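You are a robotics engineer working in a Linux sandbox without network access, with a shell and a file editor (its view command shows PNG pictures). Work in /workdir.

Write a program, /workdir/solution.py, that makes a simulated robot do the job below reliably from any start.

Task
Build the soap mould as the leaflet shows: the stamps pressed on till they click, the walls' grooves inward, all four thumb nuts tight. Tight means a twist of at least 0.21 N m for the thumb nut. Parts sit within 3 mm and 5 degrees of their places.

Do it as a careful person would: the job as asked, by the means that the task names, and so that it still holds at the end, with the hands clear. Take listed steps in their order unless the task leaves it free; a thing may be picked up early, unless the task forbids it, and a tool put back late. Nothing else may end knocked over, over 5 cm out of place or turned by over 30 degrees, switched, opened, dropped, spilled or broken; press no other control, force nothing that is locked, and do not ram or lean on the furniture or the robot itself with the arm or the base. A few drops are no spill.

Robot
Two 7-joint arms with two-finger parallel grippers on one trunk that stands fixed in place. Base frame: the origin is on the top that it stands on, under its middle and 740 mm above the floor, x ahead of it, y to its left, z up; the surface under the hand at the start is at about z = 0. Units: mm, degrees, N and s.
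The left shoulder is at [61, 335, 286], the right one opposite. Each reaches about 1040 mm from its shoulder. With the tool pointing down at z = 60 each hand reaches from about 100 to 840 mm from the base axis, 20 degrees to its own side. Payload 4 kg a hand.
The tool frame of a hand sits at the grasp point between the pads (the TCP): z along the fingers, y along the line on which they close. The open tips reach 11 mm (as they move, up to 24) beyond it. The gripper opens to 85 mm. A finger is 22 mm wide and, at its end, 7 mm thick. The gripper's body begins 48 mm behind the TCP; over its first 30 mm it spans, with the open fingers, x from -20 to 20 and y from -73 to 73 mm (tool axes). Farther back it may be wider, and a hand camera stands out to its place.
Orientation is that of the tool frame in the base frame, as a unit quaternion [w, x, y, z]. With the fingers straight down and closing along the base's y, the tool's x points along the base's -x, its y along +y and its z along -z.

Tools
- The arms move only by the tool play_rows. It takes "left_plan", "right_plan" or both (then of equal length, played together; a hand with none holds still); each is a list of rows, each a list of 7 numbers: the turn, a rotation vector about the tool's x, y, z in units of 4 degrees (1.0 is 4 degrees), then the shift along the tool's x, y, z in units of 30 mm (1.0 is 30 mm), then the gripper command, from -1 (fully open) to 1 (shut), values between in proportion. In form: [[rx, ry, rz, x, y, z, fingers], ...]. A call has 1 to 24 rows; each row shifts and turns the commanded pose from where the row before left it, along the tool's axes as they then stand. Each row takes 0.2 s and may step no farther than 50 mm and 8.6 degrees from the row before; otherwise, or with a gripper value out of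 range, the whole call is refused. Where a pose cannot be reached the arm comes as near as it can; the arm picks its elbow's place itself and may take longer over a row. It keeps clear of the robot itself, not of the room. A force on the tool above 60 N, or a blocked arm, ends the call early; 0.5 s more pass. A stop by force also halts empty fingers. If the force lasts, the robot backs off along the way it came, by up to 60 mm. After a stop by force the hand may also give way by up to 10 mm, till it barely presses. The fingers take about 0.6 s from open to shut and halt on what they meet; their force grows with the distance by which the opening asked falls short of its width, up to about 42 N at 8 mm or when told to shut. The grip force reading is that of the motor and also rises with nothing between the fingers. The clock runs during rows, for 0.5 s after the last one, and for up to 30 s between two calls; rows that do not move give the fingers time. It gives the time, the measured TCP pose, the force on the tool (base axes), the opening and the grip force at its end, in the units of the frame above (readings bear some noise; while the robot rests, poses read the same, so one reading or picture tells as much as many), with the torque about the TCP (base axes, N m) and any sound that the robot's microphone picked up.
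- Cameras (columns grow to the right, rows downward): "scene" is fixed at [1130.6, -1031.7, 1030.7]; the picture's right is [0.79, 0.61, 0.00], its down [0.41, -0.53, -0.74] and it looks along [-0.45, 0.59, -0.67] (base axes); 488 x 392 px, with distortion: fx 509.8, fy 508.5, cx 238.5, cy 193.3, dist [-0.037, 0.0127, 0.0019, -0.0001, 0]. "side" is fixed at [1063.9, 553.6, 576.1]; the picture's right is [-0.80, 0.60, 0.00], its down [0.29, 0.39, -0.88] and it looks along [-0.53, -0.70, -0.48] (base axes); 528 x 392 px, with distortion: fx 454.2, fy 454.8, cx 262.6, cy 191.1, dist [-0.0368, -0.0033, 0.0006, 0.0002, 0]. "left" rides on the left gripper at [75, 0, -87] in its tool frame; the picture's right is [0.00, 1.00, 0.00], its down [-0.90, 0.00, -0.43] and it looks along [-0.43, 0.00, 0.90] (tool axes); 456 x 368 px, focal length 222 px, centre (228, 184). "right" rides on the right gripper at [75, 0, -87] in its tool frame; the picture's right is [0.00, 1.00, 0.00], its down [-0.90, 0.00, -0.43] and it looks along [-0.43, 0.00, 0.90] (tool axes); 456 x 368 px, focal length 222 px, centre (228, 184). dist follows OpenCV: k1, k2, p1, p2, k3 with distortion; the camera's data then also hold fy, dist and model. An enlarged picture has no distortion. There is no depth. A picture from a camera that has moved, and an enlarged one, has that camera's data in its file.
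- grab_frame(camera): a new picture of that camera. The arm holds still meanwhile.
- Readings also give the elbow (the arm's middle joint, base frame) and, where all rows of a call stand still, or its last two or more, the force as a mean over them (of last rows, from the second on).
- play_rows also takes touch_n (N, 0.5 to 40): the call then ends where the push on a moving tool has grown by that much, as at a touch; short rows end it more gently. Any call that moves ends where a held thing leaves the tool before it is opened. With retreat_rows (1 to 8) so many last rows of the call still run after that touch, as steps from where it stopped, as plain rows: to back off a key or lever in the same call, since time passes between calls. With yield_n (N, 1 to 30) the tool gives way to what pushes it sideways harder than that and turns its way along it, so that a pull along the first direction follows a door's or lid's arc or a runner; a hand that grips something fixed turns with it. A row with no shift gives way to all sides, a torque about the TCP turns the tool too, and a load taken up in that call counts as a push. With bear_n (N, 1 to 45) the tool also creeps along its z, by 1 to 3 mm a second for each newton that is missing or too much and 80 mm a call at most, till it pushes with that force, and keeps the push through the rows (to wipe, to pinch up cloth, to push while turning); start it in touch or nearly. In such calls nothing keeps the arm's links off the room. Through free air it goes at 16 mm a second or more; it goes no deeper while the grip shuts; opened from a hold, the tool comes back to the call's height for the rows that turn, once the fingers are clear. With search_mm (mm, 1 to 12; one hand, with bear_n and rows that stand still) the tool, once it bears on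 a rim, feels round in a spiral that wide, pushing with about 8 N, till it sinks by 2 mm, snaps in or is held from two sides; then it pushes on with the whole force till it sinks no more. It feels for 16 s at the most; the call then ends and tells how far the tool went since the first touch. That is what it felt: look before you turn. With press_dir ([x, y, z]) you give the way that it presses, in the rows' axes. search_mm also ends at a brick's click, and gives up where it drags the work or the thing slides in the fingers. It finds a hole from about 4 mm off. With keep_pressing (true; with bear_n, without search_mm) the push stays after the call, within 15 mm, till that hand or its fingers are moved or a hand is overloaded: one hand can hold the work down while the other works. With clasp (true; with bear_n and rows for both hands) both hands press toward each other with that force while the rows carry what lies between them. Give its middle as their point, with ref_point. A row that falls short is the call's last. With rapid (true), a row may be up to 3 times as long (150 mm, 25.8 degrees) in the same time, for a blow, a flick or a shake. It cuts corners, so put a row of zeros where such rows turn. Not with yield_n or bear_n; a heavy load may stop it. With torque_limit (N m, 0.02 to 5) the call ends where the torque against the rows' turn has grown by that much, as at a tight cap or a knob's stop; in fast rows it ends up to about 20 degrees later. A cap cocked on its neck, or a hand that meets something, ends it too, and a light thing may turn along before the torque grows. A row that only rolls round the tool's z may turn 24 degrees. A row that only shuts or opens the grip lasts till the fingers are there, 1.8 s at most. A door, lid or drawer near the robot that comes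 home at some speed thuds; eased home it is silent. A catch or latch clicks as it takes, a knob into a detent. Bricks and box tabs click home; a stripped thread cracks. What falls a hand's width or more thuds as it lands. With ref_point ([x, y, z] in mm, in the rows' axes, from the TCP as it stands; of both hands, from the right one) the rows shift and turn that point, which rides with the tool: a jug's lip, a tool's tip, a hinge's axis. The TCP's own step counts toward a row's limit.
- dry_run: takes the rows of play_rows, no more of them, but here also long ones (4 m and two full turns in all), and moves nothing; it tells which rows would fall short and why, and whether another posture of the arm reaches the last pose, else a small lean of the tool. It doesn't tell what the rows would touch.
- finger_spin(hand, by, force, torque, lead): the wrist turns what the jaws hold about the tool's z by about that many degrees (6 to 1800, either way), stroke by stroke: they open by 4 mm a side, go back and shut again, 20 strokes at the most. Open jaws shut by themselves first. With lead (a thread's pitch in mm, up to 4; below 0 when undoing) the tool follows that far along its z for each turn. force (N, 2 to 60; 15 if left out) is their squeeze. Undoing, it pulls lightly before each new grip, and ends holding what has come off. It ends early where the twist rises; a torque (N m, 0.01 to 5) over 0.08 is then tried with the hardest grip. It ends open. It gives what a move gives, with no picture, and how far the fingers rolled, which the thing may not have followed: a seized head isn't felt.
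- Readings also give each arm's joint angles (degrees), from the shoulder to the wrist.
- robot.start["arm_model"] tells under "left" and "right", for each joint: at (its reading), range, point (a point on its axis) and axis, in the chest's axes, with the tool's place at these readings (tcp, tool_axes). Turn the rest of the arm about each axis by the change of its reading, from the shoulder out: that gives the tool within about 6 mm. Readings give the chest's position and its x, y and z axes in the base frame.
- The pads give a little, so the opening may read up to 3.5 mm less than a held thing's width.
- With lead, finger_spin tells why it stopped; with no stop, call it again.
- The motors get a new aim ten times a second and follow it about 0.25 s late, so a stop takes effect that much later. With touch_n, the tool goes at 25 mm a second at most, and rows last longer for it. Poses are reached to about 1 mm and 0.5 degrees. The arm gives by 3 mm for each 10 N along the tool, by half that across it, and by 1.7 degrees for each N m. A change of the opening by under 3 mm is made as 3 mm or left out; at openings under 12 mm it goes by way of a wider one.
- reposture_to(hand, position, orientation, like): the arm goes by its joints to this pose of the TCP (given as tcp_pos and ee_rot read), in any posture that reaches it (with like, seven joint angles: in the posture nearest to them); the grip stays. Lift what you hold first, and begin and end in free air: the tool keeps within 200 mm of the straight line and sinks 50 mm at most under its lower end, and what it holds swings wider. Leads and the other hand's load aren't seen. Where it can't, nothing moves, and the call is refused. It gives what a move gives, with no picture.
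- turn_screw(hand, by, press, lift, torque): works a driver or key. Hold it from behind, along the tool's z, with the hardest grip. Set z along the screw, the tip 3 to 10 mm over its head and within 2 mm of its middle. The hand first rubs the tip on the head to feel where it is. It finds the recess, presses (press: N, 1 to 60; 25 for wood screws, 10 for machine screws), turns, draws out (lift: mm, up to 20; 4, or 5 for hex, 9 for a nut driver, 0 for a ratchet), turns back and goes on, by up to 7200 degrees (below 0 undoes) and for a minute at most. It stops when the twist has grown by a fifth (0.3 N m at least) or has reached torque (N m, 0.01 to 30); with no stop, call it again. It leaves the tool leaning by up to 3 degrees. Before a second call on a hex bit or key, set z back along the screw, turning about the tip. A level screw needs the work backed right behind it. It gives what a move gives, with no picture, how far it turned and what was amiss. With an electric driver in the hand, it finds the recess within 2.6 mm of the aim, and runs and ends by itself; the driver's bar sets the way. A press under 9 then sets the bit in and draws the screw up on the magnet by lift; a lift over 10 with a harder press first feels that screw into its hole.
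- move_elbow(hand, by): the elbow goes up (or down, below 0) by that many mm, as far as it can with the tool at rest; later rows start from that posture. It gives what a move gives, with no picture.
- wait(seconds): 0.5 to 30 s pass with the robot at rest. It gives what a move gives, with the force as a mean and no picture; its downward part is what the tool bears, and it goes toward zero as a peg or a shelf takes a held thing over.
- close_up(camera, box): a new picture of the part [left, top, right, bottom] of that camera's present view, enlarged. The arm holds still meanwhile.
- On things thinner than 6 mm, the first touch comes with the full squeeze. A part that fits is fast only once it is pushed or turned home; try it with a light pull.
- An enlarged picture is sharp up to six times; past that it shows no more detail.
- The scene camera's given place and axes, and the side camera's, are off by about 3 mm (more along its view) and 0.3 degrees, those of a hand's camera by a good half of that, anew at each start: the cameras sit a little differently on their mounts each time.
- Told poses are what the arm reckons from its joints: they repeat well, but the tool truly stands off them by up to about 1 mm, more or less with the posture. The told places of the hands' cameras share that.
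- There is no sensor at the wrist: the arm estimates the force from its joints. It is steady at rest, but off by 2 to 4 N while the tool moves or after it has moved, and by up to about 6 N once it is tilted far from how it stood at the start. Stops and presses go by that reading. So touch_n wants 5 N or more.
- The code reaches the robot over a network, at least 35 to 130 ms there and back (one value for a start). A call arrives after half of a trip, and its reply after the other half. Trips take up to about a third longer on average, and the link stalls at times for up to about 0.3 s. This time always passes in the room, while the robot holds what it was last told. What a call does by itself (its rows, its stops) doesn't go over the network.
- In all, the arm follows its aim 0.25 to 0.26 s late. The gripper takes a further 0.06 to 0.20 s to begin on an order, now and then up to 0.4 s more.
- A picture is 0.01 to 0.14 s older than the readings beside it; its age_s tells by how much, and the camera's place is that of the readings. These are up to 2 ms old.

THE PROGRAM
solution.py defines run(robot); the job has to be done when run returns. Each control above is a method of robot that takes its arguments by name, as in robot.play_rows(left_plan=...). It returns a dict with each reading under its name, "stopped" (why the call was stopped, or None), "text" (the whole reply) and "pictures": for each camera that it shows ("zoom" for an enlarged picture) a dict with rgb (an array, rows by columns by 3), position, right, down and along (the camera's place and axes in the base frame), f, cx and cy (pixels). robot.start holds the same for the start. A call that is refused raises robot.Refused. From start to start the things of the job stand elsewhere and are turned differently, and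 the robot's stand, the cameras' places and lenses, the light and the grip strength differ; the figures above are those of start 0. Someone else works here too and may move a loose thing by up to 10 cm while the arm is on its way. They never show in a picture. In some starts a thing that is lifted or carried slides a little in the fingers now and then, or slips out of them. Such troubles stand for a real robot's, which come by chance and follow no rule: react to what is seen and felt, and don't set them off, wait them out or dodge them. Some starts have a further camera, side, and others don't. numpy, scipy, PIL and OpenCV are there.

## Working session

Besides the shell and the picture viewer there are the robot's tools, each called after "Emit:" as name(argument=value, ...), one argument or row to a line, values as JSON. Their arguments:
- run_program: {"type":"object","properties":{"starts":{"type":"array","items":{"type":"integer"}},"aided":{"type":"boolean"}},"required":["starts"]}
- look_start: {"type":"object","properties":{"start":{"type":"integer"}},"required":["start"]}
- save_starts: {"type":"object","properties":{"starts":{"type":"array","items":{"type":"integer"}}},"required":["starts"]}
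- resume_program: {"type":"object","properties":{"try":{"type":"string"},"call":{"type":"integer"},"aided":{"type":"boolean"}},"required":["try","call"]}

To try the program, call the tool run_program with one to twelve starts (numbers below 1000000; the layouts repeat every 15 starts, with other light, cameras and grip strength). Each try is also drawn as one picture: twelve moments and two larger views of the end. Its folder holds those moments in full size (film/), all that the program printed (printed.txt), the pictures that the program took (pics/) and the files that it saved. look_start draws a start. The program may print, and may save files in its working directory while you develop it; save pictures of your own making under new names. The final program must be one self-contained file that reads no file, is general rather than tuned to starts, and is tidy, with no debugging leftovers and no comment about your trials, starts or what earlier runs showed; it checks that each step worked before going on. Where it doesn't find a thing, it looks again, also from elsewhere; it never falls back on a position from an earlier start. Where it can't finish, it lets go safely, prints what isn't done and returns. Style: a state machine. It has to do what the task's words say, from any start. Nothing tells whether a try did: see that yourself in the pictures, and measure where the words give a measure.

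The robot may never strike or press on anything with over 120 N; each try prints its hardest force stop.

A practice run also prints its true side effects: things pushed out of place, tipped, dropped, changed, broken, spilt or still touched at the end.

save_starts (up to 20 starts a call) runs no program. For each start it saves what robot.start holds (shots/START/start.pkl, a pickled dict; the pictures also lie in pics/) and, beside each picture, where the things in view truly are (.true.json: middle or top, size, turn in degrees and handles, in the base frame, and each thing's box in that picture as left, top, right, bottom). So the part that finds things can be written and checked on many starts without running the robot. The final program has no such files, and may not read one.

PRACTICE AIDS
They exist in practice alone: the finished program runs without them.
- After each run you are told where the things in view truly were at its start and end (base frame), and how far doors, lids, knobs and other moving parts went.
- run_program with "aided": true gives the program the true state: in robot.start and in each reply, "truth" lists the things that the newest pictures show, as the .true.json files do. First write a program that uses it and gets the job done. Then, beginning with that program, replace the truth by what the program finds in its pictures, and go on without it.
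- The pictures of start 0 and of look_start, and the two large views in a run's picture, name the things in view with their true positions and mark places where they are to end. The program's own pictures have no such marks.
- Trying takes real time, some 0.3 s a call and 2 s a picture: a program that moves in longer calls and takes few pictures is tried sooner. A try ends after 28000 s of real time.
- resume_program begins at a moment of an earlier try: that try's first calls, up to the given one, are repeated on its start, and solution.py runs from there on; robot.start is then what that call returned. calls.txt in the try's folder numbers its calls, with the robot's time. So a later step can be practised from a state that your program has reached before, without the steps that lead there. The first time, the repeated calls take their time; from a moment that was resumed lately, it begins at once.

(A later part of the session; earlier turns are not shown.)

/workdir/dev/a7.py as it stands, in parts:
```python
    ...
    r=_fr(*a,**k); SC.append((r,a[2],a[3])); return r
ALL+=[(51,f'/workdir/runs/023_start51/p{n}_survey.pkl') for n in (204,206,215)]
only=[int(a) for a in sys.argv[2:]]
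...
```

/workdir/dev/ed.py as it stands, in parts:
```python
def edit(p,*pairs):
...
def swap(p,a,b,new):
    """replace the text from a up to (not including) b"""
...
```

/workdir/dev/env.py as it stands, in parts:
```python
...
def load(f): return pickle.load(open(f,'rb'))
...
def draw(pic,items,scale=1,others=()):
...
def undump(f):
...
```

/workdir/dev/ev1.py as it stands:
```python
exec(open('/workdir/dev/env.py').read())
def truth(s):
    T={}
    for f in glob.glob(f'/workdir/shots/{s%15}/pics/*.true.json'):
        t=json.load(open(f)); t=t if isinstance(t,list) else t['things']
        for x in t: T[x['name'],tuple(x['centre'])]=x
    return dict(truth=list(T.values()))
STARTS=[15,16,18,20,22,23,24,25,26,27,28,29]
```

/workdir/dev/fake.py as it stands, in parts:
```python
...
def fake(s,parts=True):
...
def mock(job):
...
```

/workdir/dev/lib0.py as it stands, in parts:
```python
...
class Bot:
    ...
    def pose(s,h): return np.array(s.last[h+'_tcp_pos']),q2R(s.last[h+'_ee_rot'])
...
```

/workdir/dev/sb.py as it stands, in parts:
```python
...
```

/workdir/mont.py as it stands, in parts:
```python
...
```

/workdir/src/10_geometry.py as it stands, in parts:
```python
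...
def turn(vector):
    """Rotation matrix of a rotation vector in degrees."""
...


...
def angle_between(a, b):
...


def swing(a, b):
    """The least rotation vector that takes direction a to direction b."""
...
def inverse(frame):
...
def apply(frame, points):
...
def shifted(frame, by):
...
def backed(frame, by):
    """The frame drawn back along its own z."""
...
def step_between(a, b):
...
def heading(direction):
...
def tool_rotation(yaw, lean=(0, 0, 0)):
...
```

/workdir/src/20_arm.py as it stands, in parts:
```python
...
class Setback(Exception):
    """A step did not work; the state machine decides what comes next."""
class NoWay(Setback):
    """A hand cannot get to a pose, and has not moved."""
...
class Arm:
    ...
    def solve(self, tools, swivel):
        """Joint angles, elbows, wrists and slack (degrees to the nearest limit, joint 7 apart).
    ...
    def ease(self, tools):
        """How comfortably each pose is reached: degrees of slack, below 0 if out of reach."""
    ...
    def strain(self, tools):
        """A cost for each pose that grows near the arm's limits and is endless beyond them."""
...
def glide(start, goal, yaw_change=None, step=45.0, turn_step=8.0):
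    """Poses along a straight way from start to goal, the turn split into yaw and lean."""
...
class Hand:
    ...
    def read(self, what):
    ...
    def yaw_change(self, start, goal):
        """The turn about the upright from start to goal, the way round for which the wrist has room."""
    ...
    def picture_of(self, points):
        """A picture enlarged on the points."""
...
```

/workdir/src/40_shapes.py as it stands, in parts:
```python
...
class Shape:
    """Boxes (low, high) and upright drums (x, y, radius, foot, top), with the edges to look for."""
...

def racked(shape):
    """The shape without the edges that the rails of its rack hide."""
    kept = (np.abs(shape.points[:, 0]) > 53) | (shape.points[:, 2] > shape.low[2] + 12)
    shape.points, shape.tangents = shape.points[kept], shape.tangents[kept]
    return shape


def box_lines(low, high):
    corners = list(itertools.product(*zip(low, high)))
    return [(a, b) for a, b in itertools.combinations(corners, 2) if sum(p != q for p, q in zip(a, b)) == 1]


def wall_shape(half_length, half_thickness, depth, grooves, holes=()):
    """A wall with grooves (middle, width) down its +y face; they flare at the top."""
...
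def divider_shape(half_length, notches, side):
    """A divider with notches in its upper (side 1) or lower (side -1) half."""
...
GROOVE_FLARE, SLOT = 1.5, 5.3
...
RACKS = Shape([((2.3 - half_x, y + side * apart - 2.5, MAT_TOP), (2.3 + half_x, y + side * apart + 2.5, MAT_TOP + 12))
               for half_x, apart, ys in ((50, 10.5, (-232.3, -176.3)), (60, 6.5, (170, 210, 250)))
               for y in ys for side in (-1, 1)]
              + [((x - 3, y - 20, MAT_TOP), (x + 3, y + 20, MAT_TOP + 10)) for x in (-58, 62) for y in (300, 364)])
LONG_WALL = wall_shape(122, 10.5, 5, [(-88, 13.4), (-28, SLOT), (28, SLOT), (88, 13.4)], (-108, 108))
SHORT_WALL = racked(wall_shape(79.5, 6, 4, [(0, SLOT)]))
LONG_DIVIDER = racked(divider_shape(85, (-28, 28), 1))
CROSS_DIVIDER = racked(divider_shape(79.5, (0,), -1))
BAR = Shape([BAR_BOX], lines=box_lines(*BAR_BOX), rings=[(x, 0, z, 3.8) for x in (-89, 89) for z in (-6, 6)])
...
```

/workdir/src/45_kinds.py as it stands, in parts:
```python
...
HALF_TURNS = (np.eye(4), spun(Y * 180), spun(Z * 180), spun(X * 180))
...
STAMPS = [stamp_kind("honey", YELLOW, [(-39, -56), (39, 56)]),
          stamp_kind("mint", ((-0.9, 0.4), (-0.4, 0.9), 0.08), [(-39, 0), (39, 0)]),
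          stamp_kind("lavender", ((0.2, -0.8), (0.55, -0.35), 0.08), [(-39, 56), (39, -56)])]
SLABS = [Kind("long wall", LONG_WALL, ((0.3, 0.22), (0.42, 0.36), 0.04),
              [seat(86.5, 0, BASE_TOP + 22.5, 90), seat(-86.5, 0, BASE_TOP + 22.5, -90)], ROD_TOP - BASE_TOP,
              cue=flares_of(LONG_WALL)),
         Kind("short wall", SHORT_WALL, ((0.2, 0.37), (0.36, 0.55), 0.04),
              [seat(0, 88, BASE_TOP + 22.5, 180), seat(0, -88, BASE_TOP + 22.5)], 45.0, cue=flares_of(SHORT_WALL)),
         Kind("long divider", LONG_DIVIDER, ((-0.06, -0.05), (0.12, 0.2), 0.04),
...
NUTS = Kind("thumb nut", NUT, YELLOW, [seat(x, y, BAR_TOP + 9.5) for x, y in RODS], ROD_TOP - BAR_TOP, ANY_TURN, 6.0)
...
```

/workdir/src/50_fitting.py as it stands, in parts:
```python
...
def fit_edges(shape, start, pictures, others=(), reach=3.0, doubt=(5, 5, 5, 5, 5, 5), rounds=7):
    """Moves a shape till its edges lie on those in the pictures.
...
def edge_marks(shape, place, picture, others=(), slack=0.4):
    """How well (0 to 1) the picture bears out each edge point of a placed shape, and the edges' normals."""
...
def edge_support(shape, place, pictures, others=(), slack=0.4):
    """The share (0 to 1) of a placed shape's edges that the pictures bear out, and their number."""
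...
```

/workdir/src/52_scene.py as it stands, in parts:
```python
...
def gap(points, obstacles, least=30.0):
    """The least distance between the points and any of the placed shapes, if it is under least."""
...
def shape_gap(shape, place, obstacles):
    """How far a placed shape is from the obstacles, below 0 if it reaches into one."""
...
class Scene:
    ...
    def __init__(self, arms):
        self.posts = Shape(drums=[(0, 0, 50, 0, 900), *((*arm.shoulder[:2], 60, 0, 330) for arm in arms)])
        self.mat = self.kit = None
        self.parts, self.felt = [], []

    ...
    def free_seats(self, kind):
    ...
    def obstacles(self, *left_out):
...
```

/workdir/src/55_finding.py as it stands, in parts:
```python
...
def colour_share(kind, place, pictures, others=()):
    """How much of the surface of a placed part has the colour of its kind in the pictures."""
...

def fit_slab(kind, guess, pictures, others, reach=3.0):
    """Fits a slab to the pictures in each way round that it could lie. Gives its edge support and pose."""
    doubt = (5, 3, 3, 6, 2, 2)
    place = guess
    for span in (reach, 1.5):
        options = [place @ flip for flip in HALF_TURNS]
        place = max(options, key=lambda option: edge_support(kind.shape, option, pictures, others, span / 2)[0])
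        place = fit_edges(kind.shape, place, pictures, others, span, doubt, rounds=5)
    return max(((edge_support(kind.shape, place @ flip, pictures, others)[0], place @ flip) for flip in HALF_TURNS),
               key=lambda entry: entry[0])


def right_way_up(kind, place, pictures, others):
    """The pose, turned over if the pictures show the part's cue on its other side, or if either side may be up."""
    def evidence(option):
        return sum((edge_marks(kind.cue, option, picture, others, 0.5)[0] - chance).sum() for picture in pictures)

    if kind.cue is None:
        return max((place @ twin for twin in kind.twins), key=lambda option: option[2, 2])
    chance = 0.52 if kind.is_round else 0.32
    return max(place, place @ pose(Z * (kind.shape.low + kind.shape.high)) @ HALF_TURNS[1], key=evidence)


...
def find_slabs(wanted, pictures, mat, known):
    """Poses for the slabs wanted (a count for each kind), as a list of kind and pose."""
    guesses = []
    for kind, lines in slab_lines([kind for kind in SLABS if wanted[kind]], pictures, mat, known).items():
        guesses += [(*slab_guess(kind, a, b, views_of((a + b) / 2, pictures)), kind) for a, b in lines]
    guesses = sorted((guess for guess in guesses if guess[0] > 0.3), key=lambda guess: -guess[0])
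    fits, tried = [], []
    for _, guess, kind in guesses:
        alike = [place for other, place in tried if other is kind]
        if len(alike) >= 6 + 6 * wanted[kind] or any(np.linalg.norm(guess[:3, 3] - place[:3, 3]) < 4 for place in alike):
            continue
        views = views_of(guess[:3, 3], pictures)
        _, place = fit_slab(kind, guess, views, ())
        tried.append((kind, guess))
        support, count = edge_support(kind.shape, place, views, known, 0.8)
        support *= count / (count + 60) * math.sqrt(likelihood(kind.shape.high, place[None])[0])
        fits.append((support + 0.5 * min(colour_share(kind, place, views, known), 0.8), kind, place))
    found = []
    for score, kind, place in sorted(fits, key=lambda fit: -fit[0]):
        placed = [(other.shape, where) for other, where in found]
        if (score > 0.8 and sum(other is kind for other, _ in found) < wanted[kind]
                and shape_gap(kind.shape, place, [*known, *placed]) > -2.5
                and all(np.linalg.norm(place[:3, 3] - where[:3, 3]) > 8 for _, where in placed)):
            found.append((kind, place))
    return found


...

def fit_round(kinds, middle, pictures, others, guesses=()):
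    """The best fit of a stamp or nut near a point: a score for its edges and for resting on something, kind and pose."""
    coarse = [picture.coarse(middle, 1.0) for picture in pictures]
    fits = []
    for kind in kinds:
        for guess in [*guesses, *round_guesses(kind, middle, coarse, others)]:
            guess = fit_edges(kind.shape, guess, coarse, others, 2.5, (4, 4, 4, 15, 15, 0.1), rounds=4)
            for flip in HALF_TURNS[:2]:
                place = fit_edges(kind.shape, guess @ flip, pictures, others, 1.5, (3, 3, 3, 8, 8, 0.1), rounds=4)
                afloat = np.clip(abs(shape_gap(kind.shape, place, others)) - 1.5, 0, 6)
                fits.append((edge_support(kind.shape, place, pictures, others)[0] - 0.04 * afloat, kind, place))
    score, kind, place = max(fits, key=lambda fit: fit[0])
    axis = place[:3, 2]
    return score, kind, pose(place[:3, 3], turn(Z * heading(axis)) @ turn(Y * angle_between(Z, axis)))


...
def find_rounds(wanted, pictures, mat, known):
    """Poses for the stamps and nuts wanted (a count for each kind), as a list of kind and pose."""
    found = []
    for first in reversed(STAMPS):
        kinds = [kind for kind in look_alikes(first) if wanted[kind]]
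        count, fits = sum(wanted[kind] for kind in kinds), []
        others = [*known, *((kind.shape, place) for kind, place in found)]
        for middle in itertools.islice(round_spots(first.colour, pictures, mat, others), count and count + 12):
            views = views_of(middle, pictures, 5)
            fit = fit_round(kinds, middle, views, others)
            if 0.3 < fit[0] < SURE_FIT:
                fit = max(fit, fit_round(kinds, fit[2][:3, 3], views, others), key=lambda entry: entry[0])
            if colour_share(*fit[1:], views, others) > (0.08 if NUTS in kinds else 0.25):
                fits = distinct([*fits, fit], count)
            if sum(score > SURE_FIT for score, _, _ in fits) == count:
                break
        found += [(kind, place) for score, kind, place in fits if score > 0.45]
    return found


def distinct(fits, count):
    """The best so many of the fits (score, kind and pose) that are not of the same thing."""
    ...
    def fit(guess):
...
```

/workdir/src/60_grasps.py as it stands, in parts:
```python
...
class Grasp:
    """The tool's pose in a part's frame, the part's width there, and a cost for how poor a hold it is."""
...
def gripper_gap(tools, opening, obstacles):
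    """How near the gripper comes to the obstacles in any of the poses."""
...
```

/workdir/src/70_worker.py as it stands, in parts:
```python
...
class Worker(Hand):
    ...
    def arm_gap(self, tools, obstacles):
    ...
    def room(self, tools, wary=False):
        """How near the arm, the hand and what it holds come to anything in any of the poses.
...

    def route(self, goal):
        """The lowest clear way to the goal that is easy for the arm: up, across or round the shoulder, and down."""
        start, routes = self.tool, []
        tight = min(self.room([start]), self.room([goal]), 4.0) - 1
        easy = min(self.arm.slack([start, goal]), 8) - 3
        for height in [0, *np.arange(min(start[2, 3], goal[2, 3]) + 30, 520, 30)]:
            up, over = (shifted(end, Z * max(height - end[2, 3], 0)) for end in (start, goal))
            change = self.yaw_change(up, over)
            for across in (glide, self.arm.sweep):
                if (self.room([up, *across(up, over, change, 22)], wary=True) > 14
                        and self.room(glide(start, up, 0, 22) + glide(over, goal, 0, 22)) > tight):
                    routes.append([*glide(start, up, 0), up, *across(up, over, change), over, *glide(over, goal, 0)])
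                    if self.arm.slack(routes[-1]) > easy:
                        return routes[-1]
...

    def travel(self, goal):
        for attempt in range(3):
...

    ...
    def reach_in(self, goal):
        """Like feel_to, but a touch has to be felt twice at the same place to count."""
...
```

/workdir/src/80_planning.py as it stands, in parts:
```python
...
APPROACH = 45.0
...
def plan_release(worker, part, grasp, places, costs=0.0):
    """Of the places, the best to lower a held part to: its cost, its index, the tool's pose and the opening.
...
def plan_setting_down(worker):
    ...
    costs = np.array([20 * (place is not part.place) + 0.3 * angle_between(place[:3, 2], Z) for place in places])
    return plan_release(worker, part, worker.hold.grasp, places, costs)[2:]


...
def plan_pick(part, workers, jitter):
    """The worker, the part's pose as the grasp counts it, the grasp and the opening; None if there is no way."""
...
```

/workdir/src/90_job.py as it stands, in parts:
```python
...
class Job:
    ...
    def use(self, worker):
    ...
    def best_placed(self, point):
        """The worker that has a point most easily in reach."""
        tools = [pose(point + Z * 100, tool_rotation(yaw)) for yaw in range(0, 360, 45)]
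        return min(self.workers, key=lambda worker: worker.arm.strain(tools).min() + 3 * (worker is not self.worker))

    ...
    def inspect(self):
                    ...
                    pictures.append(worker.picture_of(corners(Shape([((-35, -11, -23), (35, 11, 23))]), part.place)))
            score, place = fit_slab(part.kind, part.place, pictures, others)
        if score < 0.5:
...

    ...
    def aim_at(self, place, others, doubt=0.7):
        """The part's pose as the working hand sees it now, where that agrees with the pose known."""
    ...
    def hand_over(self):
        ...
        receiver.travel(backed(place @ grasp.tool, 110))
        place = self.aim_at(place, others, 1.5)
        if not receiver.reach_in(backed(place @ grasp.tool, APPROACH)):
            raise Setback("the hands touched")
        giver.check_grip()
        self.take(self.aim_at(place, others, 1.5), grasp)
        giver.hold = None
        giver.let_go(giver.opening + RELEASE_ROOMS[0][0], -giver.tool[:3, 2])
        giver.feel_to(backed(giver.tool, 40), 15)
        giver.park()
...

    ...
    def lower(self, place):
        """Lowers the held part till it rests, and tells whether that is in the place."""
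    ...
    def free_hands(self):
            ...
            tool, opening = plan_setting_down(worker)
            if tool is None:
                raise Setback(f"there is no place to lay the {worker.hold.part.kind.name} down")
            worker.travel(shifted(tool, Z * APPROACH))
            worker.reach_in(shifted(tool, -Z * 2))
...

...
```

```bash
cd /workdir && sort /tmp/o1 /tmp/o2; python3 dev/sb.py 023 53:0,6 | cut -c1-200;  grep -B3 "no clear way" runs/023_start53/log.txt | cut -c1-150 | head -8; sed -n 1,76p src/20_arm.py
```

```text
020_start15/p001 ([('m', [224.0, 74.0, 15.0])], (0.52), (0.49), (0.59)) 46 66
020_start16/p001 ((0.6), (0.15), (0.6)) 28 57
020_start18/p001 ((0.63), (0.39), 0) 10 27
020_start20/p001 ((0.61), (0.51), (0.56)) 27 50
020_start22/p001 ((0.67), (0.28), 0) 10 28
020_start23/p001 ((0.67), (0.49), 0) 10 29
020_start24/p001 ((0.67), (0.66), 0) 10 29
020_start25/p001 ((0.67), (0.42), 0) 10 31
020_start26/p001 ([('t', [232.0, 206.0, 16.0])], (0.66), (0.48), (0.39)) 24 52
020_start27/p001 ((0.63), (0.58), (0.43)) 12 29
020_start28/p001 ((0.73), (0.3), 0) 10 27
020_start29/p001 ((0.55), (0.37), (0.4)) 27 62
022_start30/p001 ((0.61), (0.5), (0.5)) 28 40
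022_start31/p001 ((0.71), (0.19), 0) 10 20
022_start32/p001 ((0.75), (0.27), 0) 10 21
022_start33/p001 ((0.71), (0.58), 0) 10 23
022_start35/p001 ([('thumb', [168.0, 426.0, 11.0], (0.72), (0.17))], [('t', [168.0, 426.0, 5.0])], (0.72), (0.17), 0) 10 21
022_start37/p001 ((0.59), (0.31), (0.43)) 25 37
022_start38/p001 ((0.67), (0.27), 0) 10 24
022_start39/p001 ((0.71), (0.5), 0) 11 23
022_start40/p001 ((0.63), (0.22), 0) 11 29
022_start41/p001 ((0.47), (0.09), (0.51)) 25 43
022_start42/p001 ((0.51), (0.39), (0.38)) 26 56
022_start44/p001 ((0.66), (0.35), 0) 10 25
023_start46/p001 ((0.63), (0.41), (0.1)) 11 24
023_start47/p001 ((0.75), (0.33), 0) 10 22
023_start49/p001 ([('t', [208.0, 249.0, 23.0]), ('t', [112.0, 203.0, 23.0])], (0.65), (0.12), (0.52)) 26 50
023_start50/p001 ([('t', [168.0, 426.0, 5.0])], (0.6), (0.2), (0.46)) 45 64
023_start51/p001 ([('t', [118.0, 224.0, 23.0]), ('t', [141.0, 324.0, 23.0])], (0.6), (0.27), (0.4)) 28 47
023_start53/p001 ((0.69), (0.46), 0) 10 24
023_start55/p001 ((0.66), (0.09), 0) 11 26
== 53 0
 inspect d[154, 155] clamp bar 0.8 [1.3 364.5 29.4] tilt 1 yaw -0.0
 pick ('right', 'grasp [-76. 0. 18.4] from 0 w36 c24', 'open', (52.0), 'lean', 1)
 SETBACK the right hand has no clear way
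== 53 6
 inspect d[172, 173] clamp bar 0.8 [-0.1 -108.9 82.8] tilt 1 yaw -0.1
 pick None
 SETBACK the clamp bar leaves no room for the fingers
    inspect d[154, 155] clamp bar 0.85 [  1.3 364.5  29.4] tilt 1 yaw -0.0
[558 t963 r2360 c88] pick clamp bar right
    pick ('right', 'grasp [-76.    0.   18.4] from 0 w36 c24', 'open', np.float64(52.0), 'lean', 1)
  SETBACK the right hand has no clear way
--
    inspect d[157, 158] clamp bar 0.85 [  0.8 363.8  29.4] tilt 179 yaw -180.0
[606 t1055 r2520 c101] pick clamp bar right
    pick ('right', 'grasp [-76.    0.   18.4] from 0 w36 c24', 'open', np.float64(52.0), 'lean', 1)

# ---------------------------------------------------------------- arms

UPPER_ARM, FOREARM, WRIST_TO_TCP = 420.9, 314.5, 309.5
SWIVELS = (20, 5, 35, -10, 50)
FULL_OPENING = 85.0


class Setback(Exception):
    """A step did not work; the state machine decides what comes next."""


class NoWay(Setback):
    """A hand cannot get to a pose, and has not moved."""


def signed_angle(a, b, axis):
    return np.degrees(np.arctan2((np.cross(a, b) * axis).sum(-1), (a * b).sum(-1)))


class Arm:
    """Kinematics of one arm, taken as a ball shoulder, a hinge elbow and a ball wrist."""

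    def __init__(self, name, start):
        self.side = 1.0 if name == "left" else -1.0
        points = np.array(start["arm_model"][name]["point"])
        self.shoulder = np.array(start["chest position"]) + [*points[0, :2], points[1, 2]]

    def _elbow_axes(self, wrist):
        reach = unit(wrist - self.shoulder)
        up = unit(Z - reach * reach[..., 2:])
        return reach, up, self.side * np.cross(up, reach)

    def swivel_of(self, tool, elbow):
        _, up, out = self._elbow_axes(tool[:3, 3] - WRIST_TO_TCP * tool[:3, 2])
        return math.degrees(math.atan2((elbow - self.shoulder) @ out, (elbow - self.shoulder) @ up))

    def solve(self, tools, swivel):
        """Joint angles, elbows, wrists and slack (degrees to the nearest limit, joint 7 apart).

        An upright upper arm counts as a limit: past it the shoulder winds up.
        """
        along = tools[..., :3, 2]
        wrist = tools[..., :3, 3] - WRIST_TO_TCP * along
        span = np.linalg.norm(wrist - self.shoulder, axis=-1)
        reach, up, out = self._elbow_axes(wrist)
        cosine = np.clip((UPPER_ARM ** 2 + span ** 2 - FOREARM ** 2) / (2 * UPPER_ARM * span), -1, 0.99999)[..., None]
        angle = np.radians(np.asarray(swivel, float))[..., None]
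        upper = cosine * reach + np.sqrt(1 - cosine ** 2) * (np.cos(angle) * up + np.sin(angle) * out)
        elbow = self.shoulder + UPPER_ARM * upper
        fore = unit(wrist - elbow)
        hinge2 = unit(np.cross(Z, upper))
        hinge4 = unit(np.cross(upper, fore))
        hinge6 = unit(np.cross(fore, along))
        joints = np.stack([
            -self.side * np.degrees(np.arctan2(upper[..., 1], upper[..., 0])),
            signed_angle(Z, upper, hinge2),
            self.side * signed_angle(hinge2, hinge4, upper),
            signed_angle(upper, fore, hinge4),
            self.side * signed_angle(hinge4, hinge6, fore),
            signed_angle(fore, along, hinge6),
            self.side * signed_angle(hinge6, -tools[..., :3, 1], along)], -1)
        steepest = np.degrees(np.arcsin(reach[..., 2]) + np.arccos(cosine[..., 0]))
        slack = np.min([(UPPER_ARM + FOREARM - 6 - span) * 0.6, (88 - steepest) * 2.5, 135 - np.abs(joints[..., 0]),
                        144 - joints[..., 3], 150 - np.abs(joints[..., 4]), 117 - joints[..., 5], joints[..., 5] - 10], 0)
        return joints, elbow, wrist, slack

    def slack(self, tools):
        return self.solve(np.asarray(tools), SWIVELS[0])[3].min()

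    def ease(self, tools):
        """How comfortably each pose is reached: degrees of slack, below 0 if out of reach."""
        best = []
        for swivel in SWIVELS:
            joints, _, _, slack = self.solve(tools, swivel)
            best.append(np.minimum(slack, (160 - np.abs(joints[..., 6])) * 0.7) - 0.25 * abs(swivel - SWIVELS[0]))
```

```bash
cd /workdir && cat > /tmp/t10.py <<'E'
exec(open('/workdir/dev/fake.py').read())
job=fake(23); mock(job); sc=job.scene
bar=max((p for p in sc.parts if p.kind is SLABS[4]),key=lambda p:p.place[1,3])
for p in sc.parts:
    if p is not bar and p.kind is not NUTS: p.seat=sc.free_seats(p.kind)[0] if sc.free_seats(p.kind) else None; p.place=sc.kit@p.seat if p.seat is not None else p.place
w,place,g,op=plan_pick(bar,job.workers,lambda n:np.zeros(n)); goal=backed(place@g.tool,APPROACH)
print(w.name,goal[:3,3],goal[:3,0],op,[a.shoulder for a in (x.arm for x in job.workers)])
job.link.readings[w.name+'_opening']=op
for dz in (-45,0,60,120,240,330):
    T=shifted(goal,Z*dz); j,e,wr,sl=w.arm.solve(T,20)
    print(dz,round(w.room([T]),1),round(w.room([T],True),1),'arm',[round(w.arm_gap([T],[o])) for o in w.obstacles()[-3:]],'hand',[round(gripper_gap([T],op,[o])) for o in w.obstacles()[-3:]],j.round(),e.round(),round(sl))
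for h in (200,350,450):
    up,over=(shifted(end, Z * max(h - end[2, 3], 0)) for end in (w.tool, goal)); ch=w.yaw_change(up,over)
    for ac in (glide,w.arm.sweep): print(h,ch,[round(w.room([T],True)) for T in ac(up,over,ch,45)][-14:])
E
timeout 300 python3 -u /tmp/t10.py
```

```text
right [ 59.12 199.51  93.56] [-0.71 -0.71  0.  ] 52.0 [array([ 59.8, 329.9, 285.7]), array([  59.8, -330.1,  285.7])]
-45 7.6 -31.0 arm [50, 24, 50] hand [26, 11, 26] [ 75.  49. -27.  87.  26.  50. 114.] [144. -23. 561.] 40
0 15.3 14.0 arm [50, 22, 50] hand [26, 11, 26] [ 74.  45. -28.  86.  24.  56. 116.] [142. -43. 582.] 46
60 14.5 14.5 arm [50, 15, 50] hand [26, 11, 26] [ 73.  41. -30.  82.  21.  64. 118.] [139. -67. 605.] 53
120 8.3 8.3 arm [50, 8, 50] hand [26, 11, 26] [ 73.  37. -31.  76.  19.  72. 120.] [135. -87. 621.] 45
240 -2.8 -2.8 arm [50, -3, 50] hand [26, 26, 26] [ 75.  33. -31.  59.  16.  91. 124.] [ 120. -107.  637.] 26
330 -12.7 -12.7 arm [50, -13, 50] hand [26, 26, 26] [ 80.  35. -27.  39.  16. 109. 127.] [100. -93. 631.] 8
200 174.89739534005707 [-9, -19, -11, 1, 8, 22, 8, -15, -28, -29, -11, 7, 14, 10]
200 174.89739534005707 [30, 30, 30, 30, 30, 30, 30, 30, 30, 30, 30, 30, 10, 10]
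350 174.89739534005707 [30, 30, 30, 30, 30, 30, 8, -15, -28, -29, -11, 7, 3, -4]
350 174.89739534005707 [30, 30, 30, 30, 30, 30, 30, 30, 30, 30, 30, 30, 21, -4]
450 174.89739534005707 [30, 30, 30, 30, 30, 30, 8, -15, -28, -29, -11, 0, -5, -16]
450 174.89739534005707 [30, 30, 30, 30, 30, 30, 30, 30, 30, 30, 30, 30, 9, -16]
```

View /workdir/runs/023_start53/film.png

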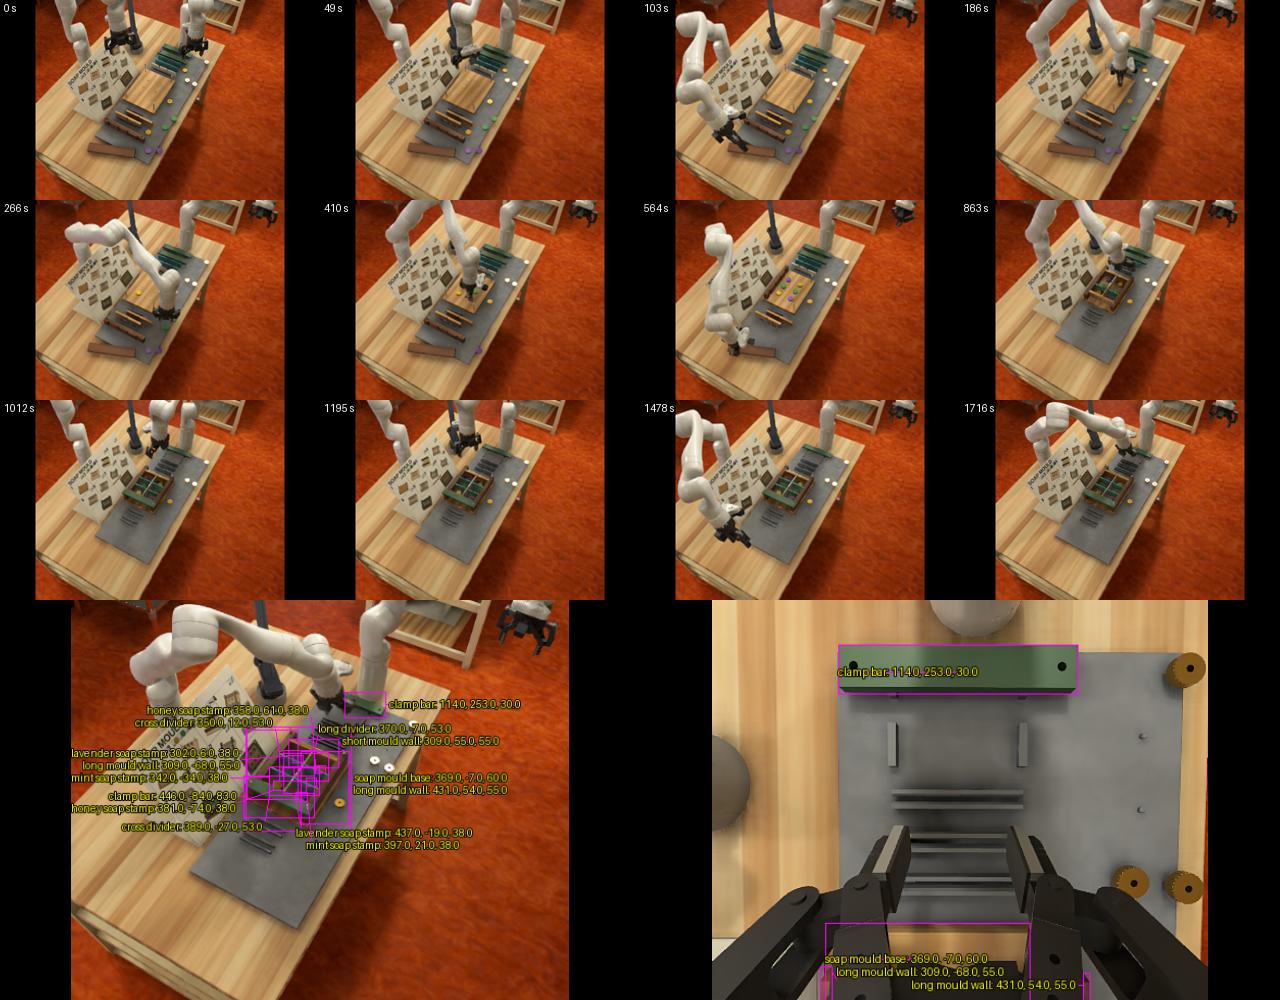

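```bash
cd /workdir && sort /tmp/o1 /tmp/o2 | grep -v "p001 ((" | grep -v -E "^020|start(35|49|50|51)/p001"; cat > /tmp/t11.py <<'E'
exec(open('/workdir/dev/env.py').read())
d=undump('/workdir/runs/023_start54/p114_insp.pkl'); k=d['kind']; oth=[tuple(o) for o in d['others']]; T=d['result'][1]; mat=oth[0][1]
print(inverse(mat)@d['guess'],inverse(mat)@T,sep='\n')
ax=np.abs(T[2,:3]).argmax(); F=pose([*T[:2,3],6],turn(swing(T[:3,ax]*np.sign(T[2,ax]),Z))@T[:3,:3])
s,F2=fit_slab(k,F,d['pictures'],oth); print(d['result'][0],s,inverse(mat)@F2)
print([apply(inverse(mat),p.eye).round() for p in d['pictures']])
cv2.imwrite('/workdir/v/a.png',np.vstack([np.hstack([cv2.resize(draw(p,[(k.shape,P)],2,oth),(684,460),interpolation=cv2.INTER_AREA) for p in d['pictures'][::2]]) for P in (T,F2)])[...,::-1])
E
timeout 300 python3 -u /tmp/t11.py
```

```text
022_start31/p170 ([('thumb', [-38.0, -55.0, 40.0], (0.71), (0.98)), ('thumb', [40.0, 57.0, 40.0], (0.67), (0.99))], [('t', [230.0, 53.0, 13.0]), ('t', [206.0, 315.0, 24.0])], (0.67), (0.31), (0.71)) 4 7
023_start54/p001 ([('thumb', [251.0, 21.0, -7.0], (0.57), (0.68))], [('h', [255.0, 17.0, 6.0])], (0.57), (0.52), (0.57)) 26 46
[[  -1.      0.      0.    105.45]
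 [  -0.      0.01   -1.   -423.6 ]
 [  -0.     -1.     -0.01    6.13]
 [   0.      0.      0.      1.  ]]
[[   1.     -0.      0.    105.02]
 [  -0.     -0.14    0.99 -423.07]
 [  -0.     -0.99   -0.14    9.72]
 [   0.      0.      0.      1.  ]]
0.7628001012231357 0.747404684291328 [[   1.      0.      0.    106.45]
 [  -0.      0.02    1.   -422.42]
 [   0.     -1.      0.02    6.06]
 [   0.      0.      0.      1.  ]]
[array([  89., -370.,  242.]), array([  89., -370.,  242.]), array([ 119., -314.,  222.]), array([ 119., -314.,  222.])]
```

View /workdir/v/a.png

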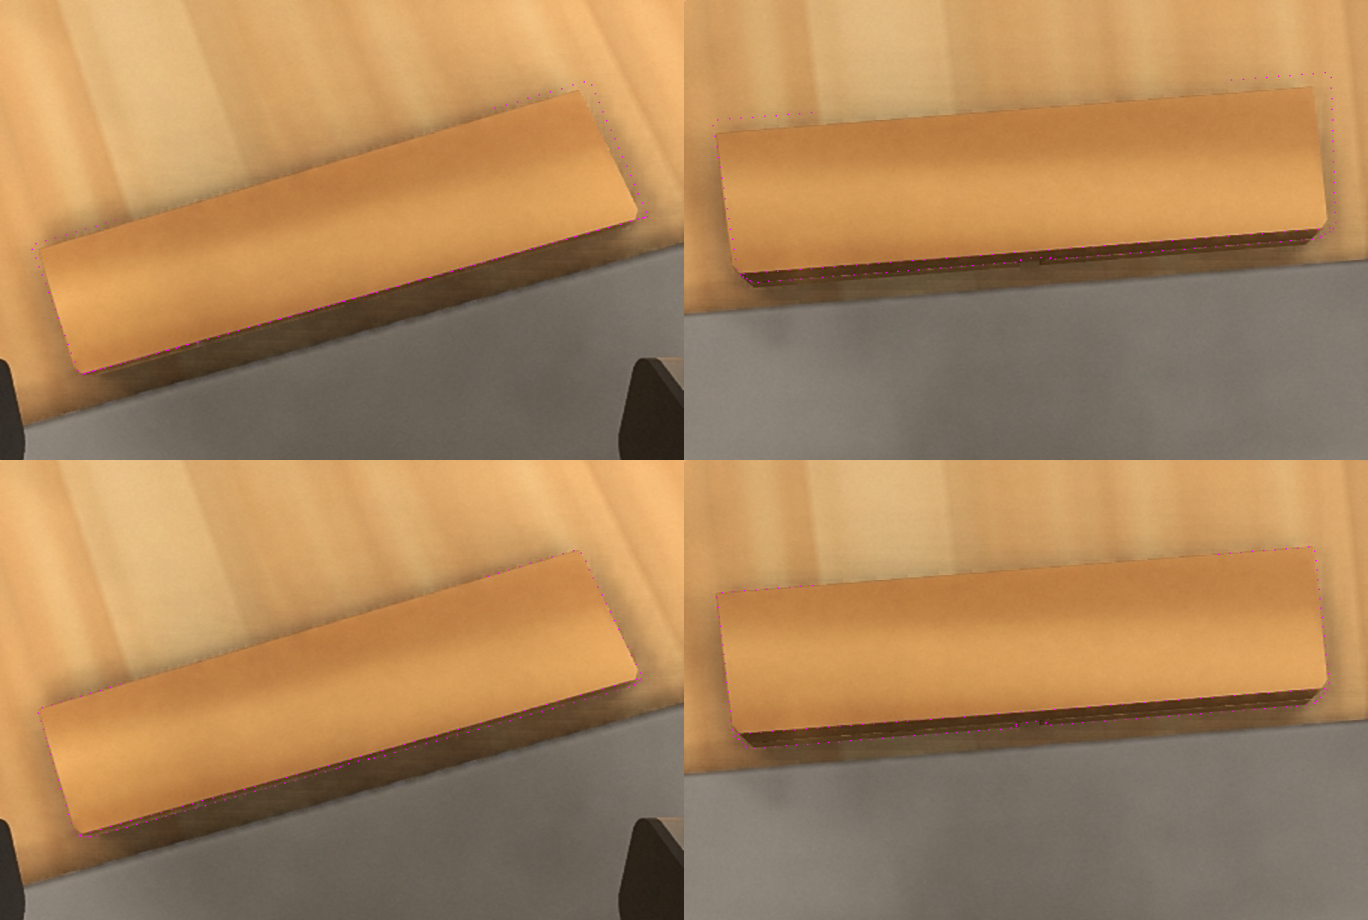

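```bash
cd /workdir && kill -- -$(cat /tmp/bash_jobs.1000/7ad843933293/pid); python3 - <<'E'
from dev.ed import *
swap('src/40_shapes.py','def racked','def box_lines','')
edit('src/40_shapes.py',("racked(wall_shape(79.5, 6, 4, [(0, SLOT)]))","wall_shape(79.5, 6, 4, [(0, SLOT)])"),("racked(divider_shape(85, (-28, 28), 1))","divider_shape(85, (-28, 28), 1)"),("racked(divider_shape(79.5, (0,), -1))","divider_shape(79.5, (0,), -1)"))
swap('src/55_finding.py','def fit_slab','def right_way_up','''def fit_slab(kind, guess, pictures, others, ways=1):
    """Fits a slab to the pictures, in so many of the ways round that it could lie. Gives its edge support and pose."""
    def ranked(place, slack):
        fits = [(edge_support(kind.shape, place @ flip, pictures, others, slack)[0], place @ flip) for flip in HALF_TURNS]
        return sorted(fits, key=lambda fit: -fit[0])

    def refined(place):
        for reach, slack in ((3, 0.75), (1.5, 0.4)):
            place = fit_edges(kind.shape, place, pictures, others, reach, (5, 3, 3, 6, 2, 2), rounds=5)
            support, place = ranked(place, slack)[0]
        return support, place

    return max((refined(place) for _, place in ranked(guess, 1.5)[:ways]), key=lambda fit: fit[0])


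''')
edit('src/55_finding.py',("fit_slab(kind, guess, views, ())","fit_slab(kind, guess, views, [(RACKS, mat)])"),
("""        placed = [(other.shape, where) for other, where in found]
        if (score > 0.8 and sum(other is kind for other, _ in found) < wanted[kind]
                and shape_gap(kind.shape, place, [*known, *placed]) > -2.5
""","""        placed = [*known, *((other.shape, where) for other, where in found)]
        if (score > 0.8 and sum(other is kind for other, _ in found) < wanted[kind]
                and shape_gap(kind.shape, place, placed) > -2.5
"""),
("""                afloat = np.clip(abs(shape_gap(kind.shape, place, others)) - 1.5, 0, 6)
                fits.append((edge_support(kind.shape, place, pictures, others)[0] - 0.04 * afloat, kind, place))
""","""                fits.append((round_score(kind, place, pictures, others), kind, place))
"""),
('''def fit_round(kinds, middle, pictures, others, guesses=()):
    """The best fit of a stamp or nut near a point: a score for its edges and for resting on something, kind and pose."""
''','''def round_score(kind, place, pictures, others):
    """The edge support of a round part, less if it rests on nothing or is a stamp that lacks its colour."""
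    if gap(place[:3, 3], others) < 2.5:
        return 0.0
    afloat = np.clip(abs(shape_gap(kind.shape, place, others)) - 1.5, 0, 6)
    pale = kind in STAMPS and colour_share(kind, place, pictures, others) < 0.25
    return edge_support(kind.shape, place, pictures, others)[0] - 0.04 * afloat - 0.5 * pale


def fit_round(kinds, middle, pictures, others, guesses=()):
    """The best fit of a stamp or nut near a point: its score, kind and pose."""
'''),
("""            if colour_share(*fit[1:], views, others) > (0.08 if NUTS in kinds else 0.25):
                fits = distinct([*fits, fit], count)
""","""            fits = distinct([*fits, fit], count)
"""))
edit('src/90_job.py',("fit_slab(part.kind, part.place, pictures, others)","fit_slab(part.kind, part.place, pictures, others, len(HALF_TURNS))"),
("min(self.workers, key=lambda worker: worker.arm.strain(tools).min() + 3 * (worker is not self.worker))","max(self.workers, key=lambda worker: min(worker.arm.ease(tools).max(), 20) + 2 * (worker is self.worker))"),
("tools = [pose(point + Z * 100, tool_rotation(yaw)) for yaw in range(0, 360, 45)]","tools = np.array([pose(point + Z * 100, tool_rotation(yaw)) for yaw in range(0, 360, 45)])"))
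edit('src/52_scene.py',("Shape(drums=[(0, 0, 50, 0, 900), *((*arm.shoulder[:2], 60, 0, 330) for arm in arms)])","Shape(drums=[(0, 0, 52, 0, 120), (0, 0, 32, 0, 900),\n                                  *((*arm.shoulder[:2], 60, 0, 330) for arm in arms)])"))
E
cat > dev/a8.py <<'E'
"""refit the slab inspections of a run"""
exec(open('/workdir/dev/env.py').read())
n=0; t0=time.time(); lo=[]
for f in sorted(glob.glob(f'/workdir/runs/{sys.argv[1]}_start*/p*_insp.pkl'))[int(sys.argv[2])::2]:
    if 'kind' not in load(f): continue
    d=undump(f); k=d['kind']; oth=[tuple(o) for o in d['others']]; mat=oth[0][1]
    s,T=fit_slab(k,d['guess'],d['pictures'],oth,4); T=right_way_up(k,T,d['pictures'],oth); O=right_way_up(k,d['result'][1],d['pictures'],oth); n+=1; lo.append(s)
    e=min((np.abs(step_between(O@tw,T)) for tw in k.twins),key=np.sum)
    if e[:3].max()>0.9 or e[3:].max()>1.5: print(f[14:-9],k.name,round(d['result'][0],2),round(s,2),e.round(1),apply(inverse(mat),T[:3,3]).round(1),round(angle_between(T[:3,2],Z)))
print(n,time.time()-t0,np.sort(lo)[:5])
E
(timeout 570 python3 -u dev/a8.py 023 0 & timeout 570 python3 -u dev/a8.py 023 1; wait) 2>&1 | sort
```

```text
023_start54/p114 short wall 0.76 0.75 [  1.5   3.8   1.    0.1 179.5  13.3] [ 106.5 -422.6    5.8] 90
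023_start54/p119 short wall 0.77 0.73 [  1.3   3.9   1.1   0.1 179.5  13.5] [ 106.5 -422.6    5.8] 90
56 65.81985282897949 [0.73 0.75 0.76 0.78 0.78]
57 66.40445375442505 [0.36 0.74 0.74 0.75 0.79]
```

```bash
cd /workdir && cat > /tmp/t12.py <<'E'
exec(open('/workdir/dev/env.py').read())
def ev(k,T,ps,oth):
    m=np.concatenate([edge_marks(k.cue,T,p,oth,0.5)[0] for p in ps]); return f"{m.mean() if len(m) else 0:.2f}/{len(m)}"
ims=[]
for f in sorted(glob.glob(f'/workdir/runs/02[23]_start*/p*_insp.pkl')+glob.glob(f'/workdir/runs/02[23]_start*/p*_aim_at.pkl')):
    r=load(f)
    if 'wall' not in str(r.get('kind',r.get('shape'))).lower(): continue
    T=r['result'][1] if 'result' in r else r['place']
    if abs(T[2,2])>0.8 and T[2,3]<100 or 'aim' in f and T[2,3]<100: continue
    d=undump(f); k=d.get('kind') or [k for k in SLABS if k.shape is d['shape']][0]; oth=[tuple(o) for o in d['others']]
    if 'insp' in f: T=right_way_up(k,fit_slab(k,d['guess'],d['pictures'],oth,4)[1],d['pictures'],oth)
    elif 'start54' in f or 'start55' in f: ims.append(cv2.resize(draw(d['pictures'][0],[(k.cue,T)],2,oth),(456,460),interpolation=cv2.INTER_AREA))
    print(f[14:-4],k.name,ev(k,T,d['pictures'],oth),ev(k,T@HALF_TURNS[1],d['pictures'],oth),round(heading(T[:3,0])) if 'insp' in f else '')
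cv2.imwrite('/workdir/v/a.png',np.hstack(ims[:4])[...,::-1])
E
timeout 500 python3 -u /tmp/t12.py
```

```text
022_start31/p083_insp long wall 0.52/84 0.22/84 -171
022_start31/p087_aim_at long wall 0.61/56 0.00/0 
022_start31/p088_aim_at long wall 0.86/53 0.00/0 
022_start32/p110_insp short wall 0.11/20 0.00/20 79
022_start32/p114_aim_at short wall 0.06/6 0.00/0 
022_start32/p115_aim_at short wall 0.00/6 0.00/0 
022_start38/p078_insp long wall 0.45/84 0.17/84 65
022_start38/p082_aim_at long wall 0.54/52 0.00/0 
022_start38/p083_aim_at long wall 0.59/52 0.00/0 
022_start39/p124_insp short wall 0.00/0 0.02/40 -130
022_start39/p128_aim_at short wall 0.95/10 0.00/0 
022_start39/p129_aim_at short wall 0.98/10 0.00/0 
022_start40/p082_insp long wall 0.37/84 0.21/84 160
022_start40/p086_aim_at long wall 0.92/56 0.00/0 
022_start40/p087_aim_at long wall 0.90/56 0.00/0 
023_start46/p077_insp long wall 0.52/84 0.19/84 -171
023_start46/p081_aim_at long wall 0.55/56 0.00/0 
023_start46/p082_aim_at long wall 0.50/54 0.00/0 
023_start53/p077_insp long wall 0.54/84 0.19/84 65
023_start53/p081_aim_at long wall 0.43/56 0.00/0 
023_start53/p082_aim_at long wall 0.46/56 0.00/0 
023_start54/p114_insp short wall 0.00/0 0.04/40 -130
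023_start54/p119_insp short wall 0.00/0 0.01/40 -130
023_start54/p125_insp short wall 0.00/0 0.15/40 -121
023_start54/p129_aim_at short wall 0.99/10 0.00/0 
023_start54/p130_aim_at short wall 0.93/10 0.00/0 
023_start55/p079_insp long wall 0.40/84 0.21/84 160
023_start55/p083_aim_at long wall 0.82/56 0.00/0 
023_start55/p084_aim_at long wall 0.72/56 0.00/0 
023_start58/p087_insp long wall 0.26/84 0.16/84 173
023_start58/p091_aim_at long wall 0.59/42 0.00/0 
023_start58/p092_aim_at long wall 0.49/42 0.00/0 
```

View /workdir/v/a.png

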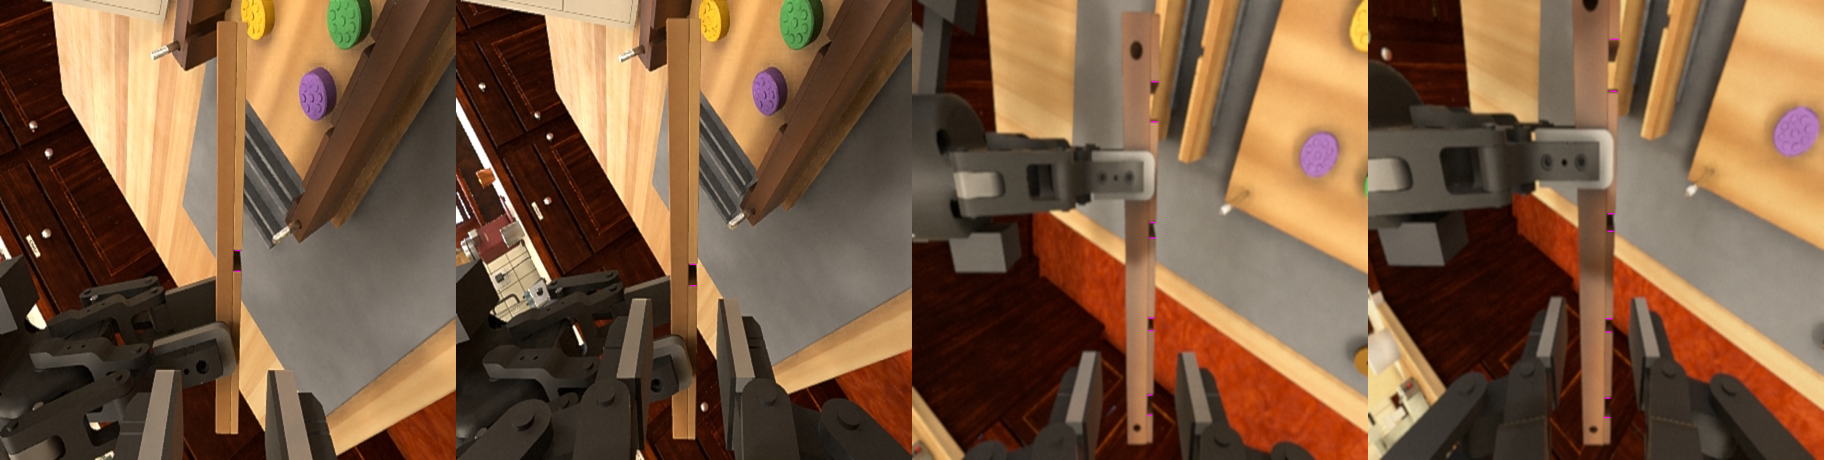

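```bash
cd /workdir && python3 - <<'E'
from dev.ed import *
edit('src/90_job.py',("""        place = self.aim_at(place, others, 1.5)
        if not receiver.reach_in(""","""        place = self.aim_at(place, others, 1.5)
        if part.kind.cue:
            seen = right_way_up(part.kind, place, [receiver.picture_of(apply(place, part.kind.cue.points))], others)
            if seen is not place:
                giver.hold.grasp = Grasp(inverse(seen) @ giver.tool, giver.hold.grasp.width)
                self.use(giver)
                return self.carry
        if not receiver.reach_in("""))
edit('src/90_job.py',("giver.hold.grasp = Grasp(inverse(seen) @ giver.tool, giver.hold.grasp.width)","giver.hold.grasp = Grasp(inverse(seen) @ place @ giver.hold.grasp.tool, giver.hold.grasp.width)"))
edit('src/80_planning.py',("""    return plan_release(worker, part, worker.hold.grasp, places, costs)[2:]
""","""    for lift in (0, 4, 10, 20):
        _, _, tool, opening = plan_release(worker, part, worker.hold.grasp, pose(Z * lift) @ places, costs)
        if tool is not None:
            return tool, opening
    raise Setback(f"there is no place to lay the {part.kind.name} down")
"""))
edit('src/90_job.py',("""            if tool is None:
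                raise Setback(f"there is no place to lay the {worker.hold.part.kind.name} down")
""",""))
swap('src/70_worker.py','    def route','    def travel','''    def route(self, goal, least=14):
        """The lowest clear way to the goal that is easy for the arm: up, across or round the shoulder, and down."""
        start, routes = self.tool, []
        tight = min(self.room([start]), self.room([goal]), 4.0) - 1
        easy = min(self.arm.slack([start, goal]), 8) - 3
        for height in [0, *np.arange(min(start[2, 3], goal[2, 3]) + 30, 520, 30)]:
            up, over = (shifted(end, Z * max(height - end[2, 3], 0)) for end in (start, goal))
            change = self.yaw_change(up, over)
            for across in (glide, self.arm.sweep):
                if (self.room([up, *across(up, over, change, 22)], wary=True) > least
                        and self.room(glide(start, up, 0, 22) + glide(over, goal, 0, 22)) > tight):
                    routes.append([*glide(start, up, 0), up, *across(up, over, change), over, *glide(over, goal, 0)])
                    if self.arm.slack(routes[-1]) > easy:
                        return routes[-1]
        if routes:
            return max(routes, key=self.arm.slack)
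        if least > 4:
            return self.route(goal, least - 5)
        raise NoWay(f"the {self.name} hand has no clear way")

''')
E
sed -i 's/^ALL+=\[(51/HARD=[x for x in ALL if x[0] in (15,26,31,41,49,50,51,54,40,38)]\nALL=HARD if os.environ.get("HARD") else ALL\nALL+=[(51/' dev/a7.py
(HARD=1 timeout 570 python3 -u dev/a7.py 0 > /tmp/o1 2>&1 & HARD=1 timeout 570 python3 -u dev/a7.py 1 > /tmp/o2 2>&1; wait) ; sort /tmp/o1 /tmp/o2
```

```text
020_start15/p001 ([('m', [224.0, 74.0, 15.0])], (0.52), (0.49), (0.51)) 40 65
020_start26/p001 ([('t', [232.0, 206.0, 16.0])], (0.66), (0.48), (0.39)) 24 54
022_start31/p001 ((0.71), (0.19), 0) 10 22
022_start31/p152 ((0.76), (0.2), (0.5)) 7 9
022_start31/p170 ((0.79), (0.31), 0.0) 6 10
022_start31/p189 ((0.75), (0.21), 0.0) 6 9
022_start38/p001 ((0.67), (0.27), 0) 10 24
022_start38/p149 ((0.51), (0.11), (0.34)) 19 23
022_start38/p182 ((0.71), (0.1), (0.15)) 8 9
022_start40/p001 ((0.63), (0.22), 0) 11 26
022_start40/p172 ([('thumb', [10.0, 53.0, 74.0], (0.56), (0.25))], [('t', [229.0, 205.0, 14.0])], (0.56), (0.25), (0.56)) 21 21
022_start40/p202 ((0.75), (0.07), 0.0) 6 8
022_start41/p001 ((0.47), (0.09), (0.36)) 24 40
022_start41/p132 ((0.63), (0.33), 0.0) 6 9
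022_start41/p173 ([('t', [232.0, 206.0, 16.0])], (0.69), (0.08), (0.42)) 20 21
022_start41/p214 ((0.63), (0.34), 0.0) 7 9
023_start49/p001 ((0.62), (0.01), 0) 10 23
023_start50/p001 ((0.6), (0.09), (0.33)) 28 40
023_start51/p001 ((0.6), (0.07), (0.35)) 27 43
023_start51/p139 ((0.57), (0.25), (0.45)) 19 20
023_start51/p143 ((0.56), (0.33), (0.5)) 19 22
023_start51/p204 (1, (0.59), (0.34), (0.37)) 15 16
023_start51/p206 (1, (0.57), (0.39), (0.4)) 20 19
023_start51/p215 ([('thumb', [114.0, 301.0, 19.0], (0.71), (0.34))], 1, (0.71), (0.34), (0.71)) 2 5
023_start54/p001 ([('h', [255.0, 17.0, 6.0])], (0.67), (0.52), (0.23)) 22 41
```

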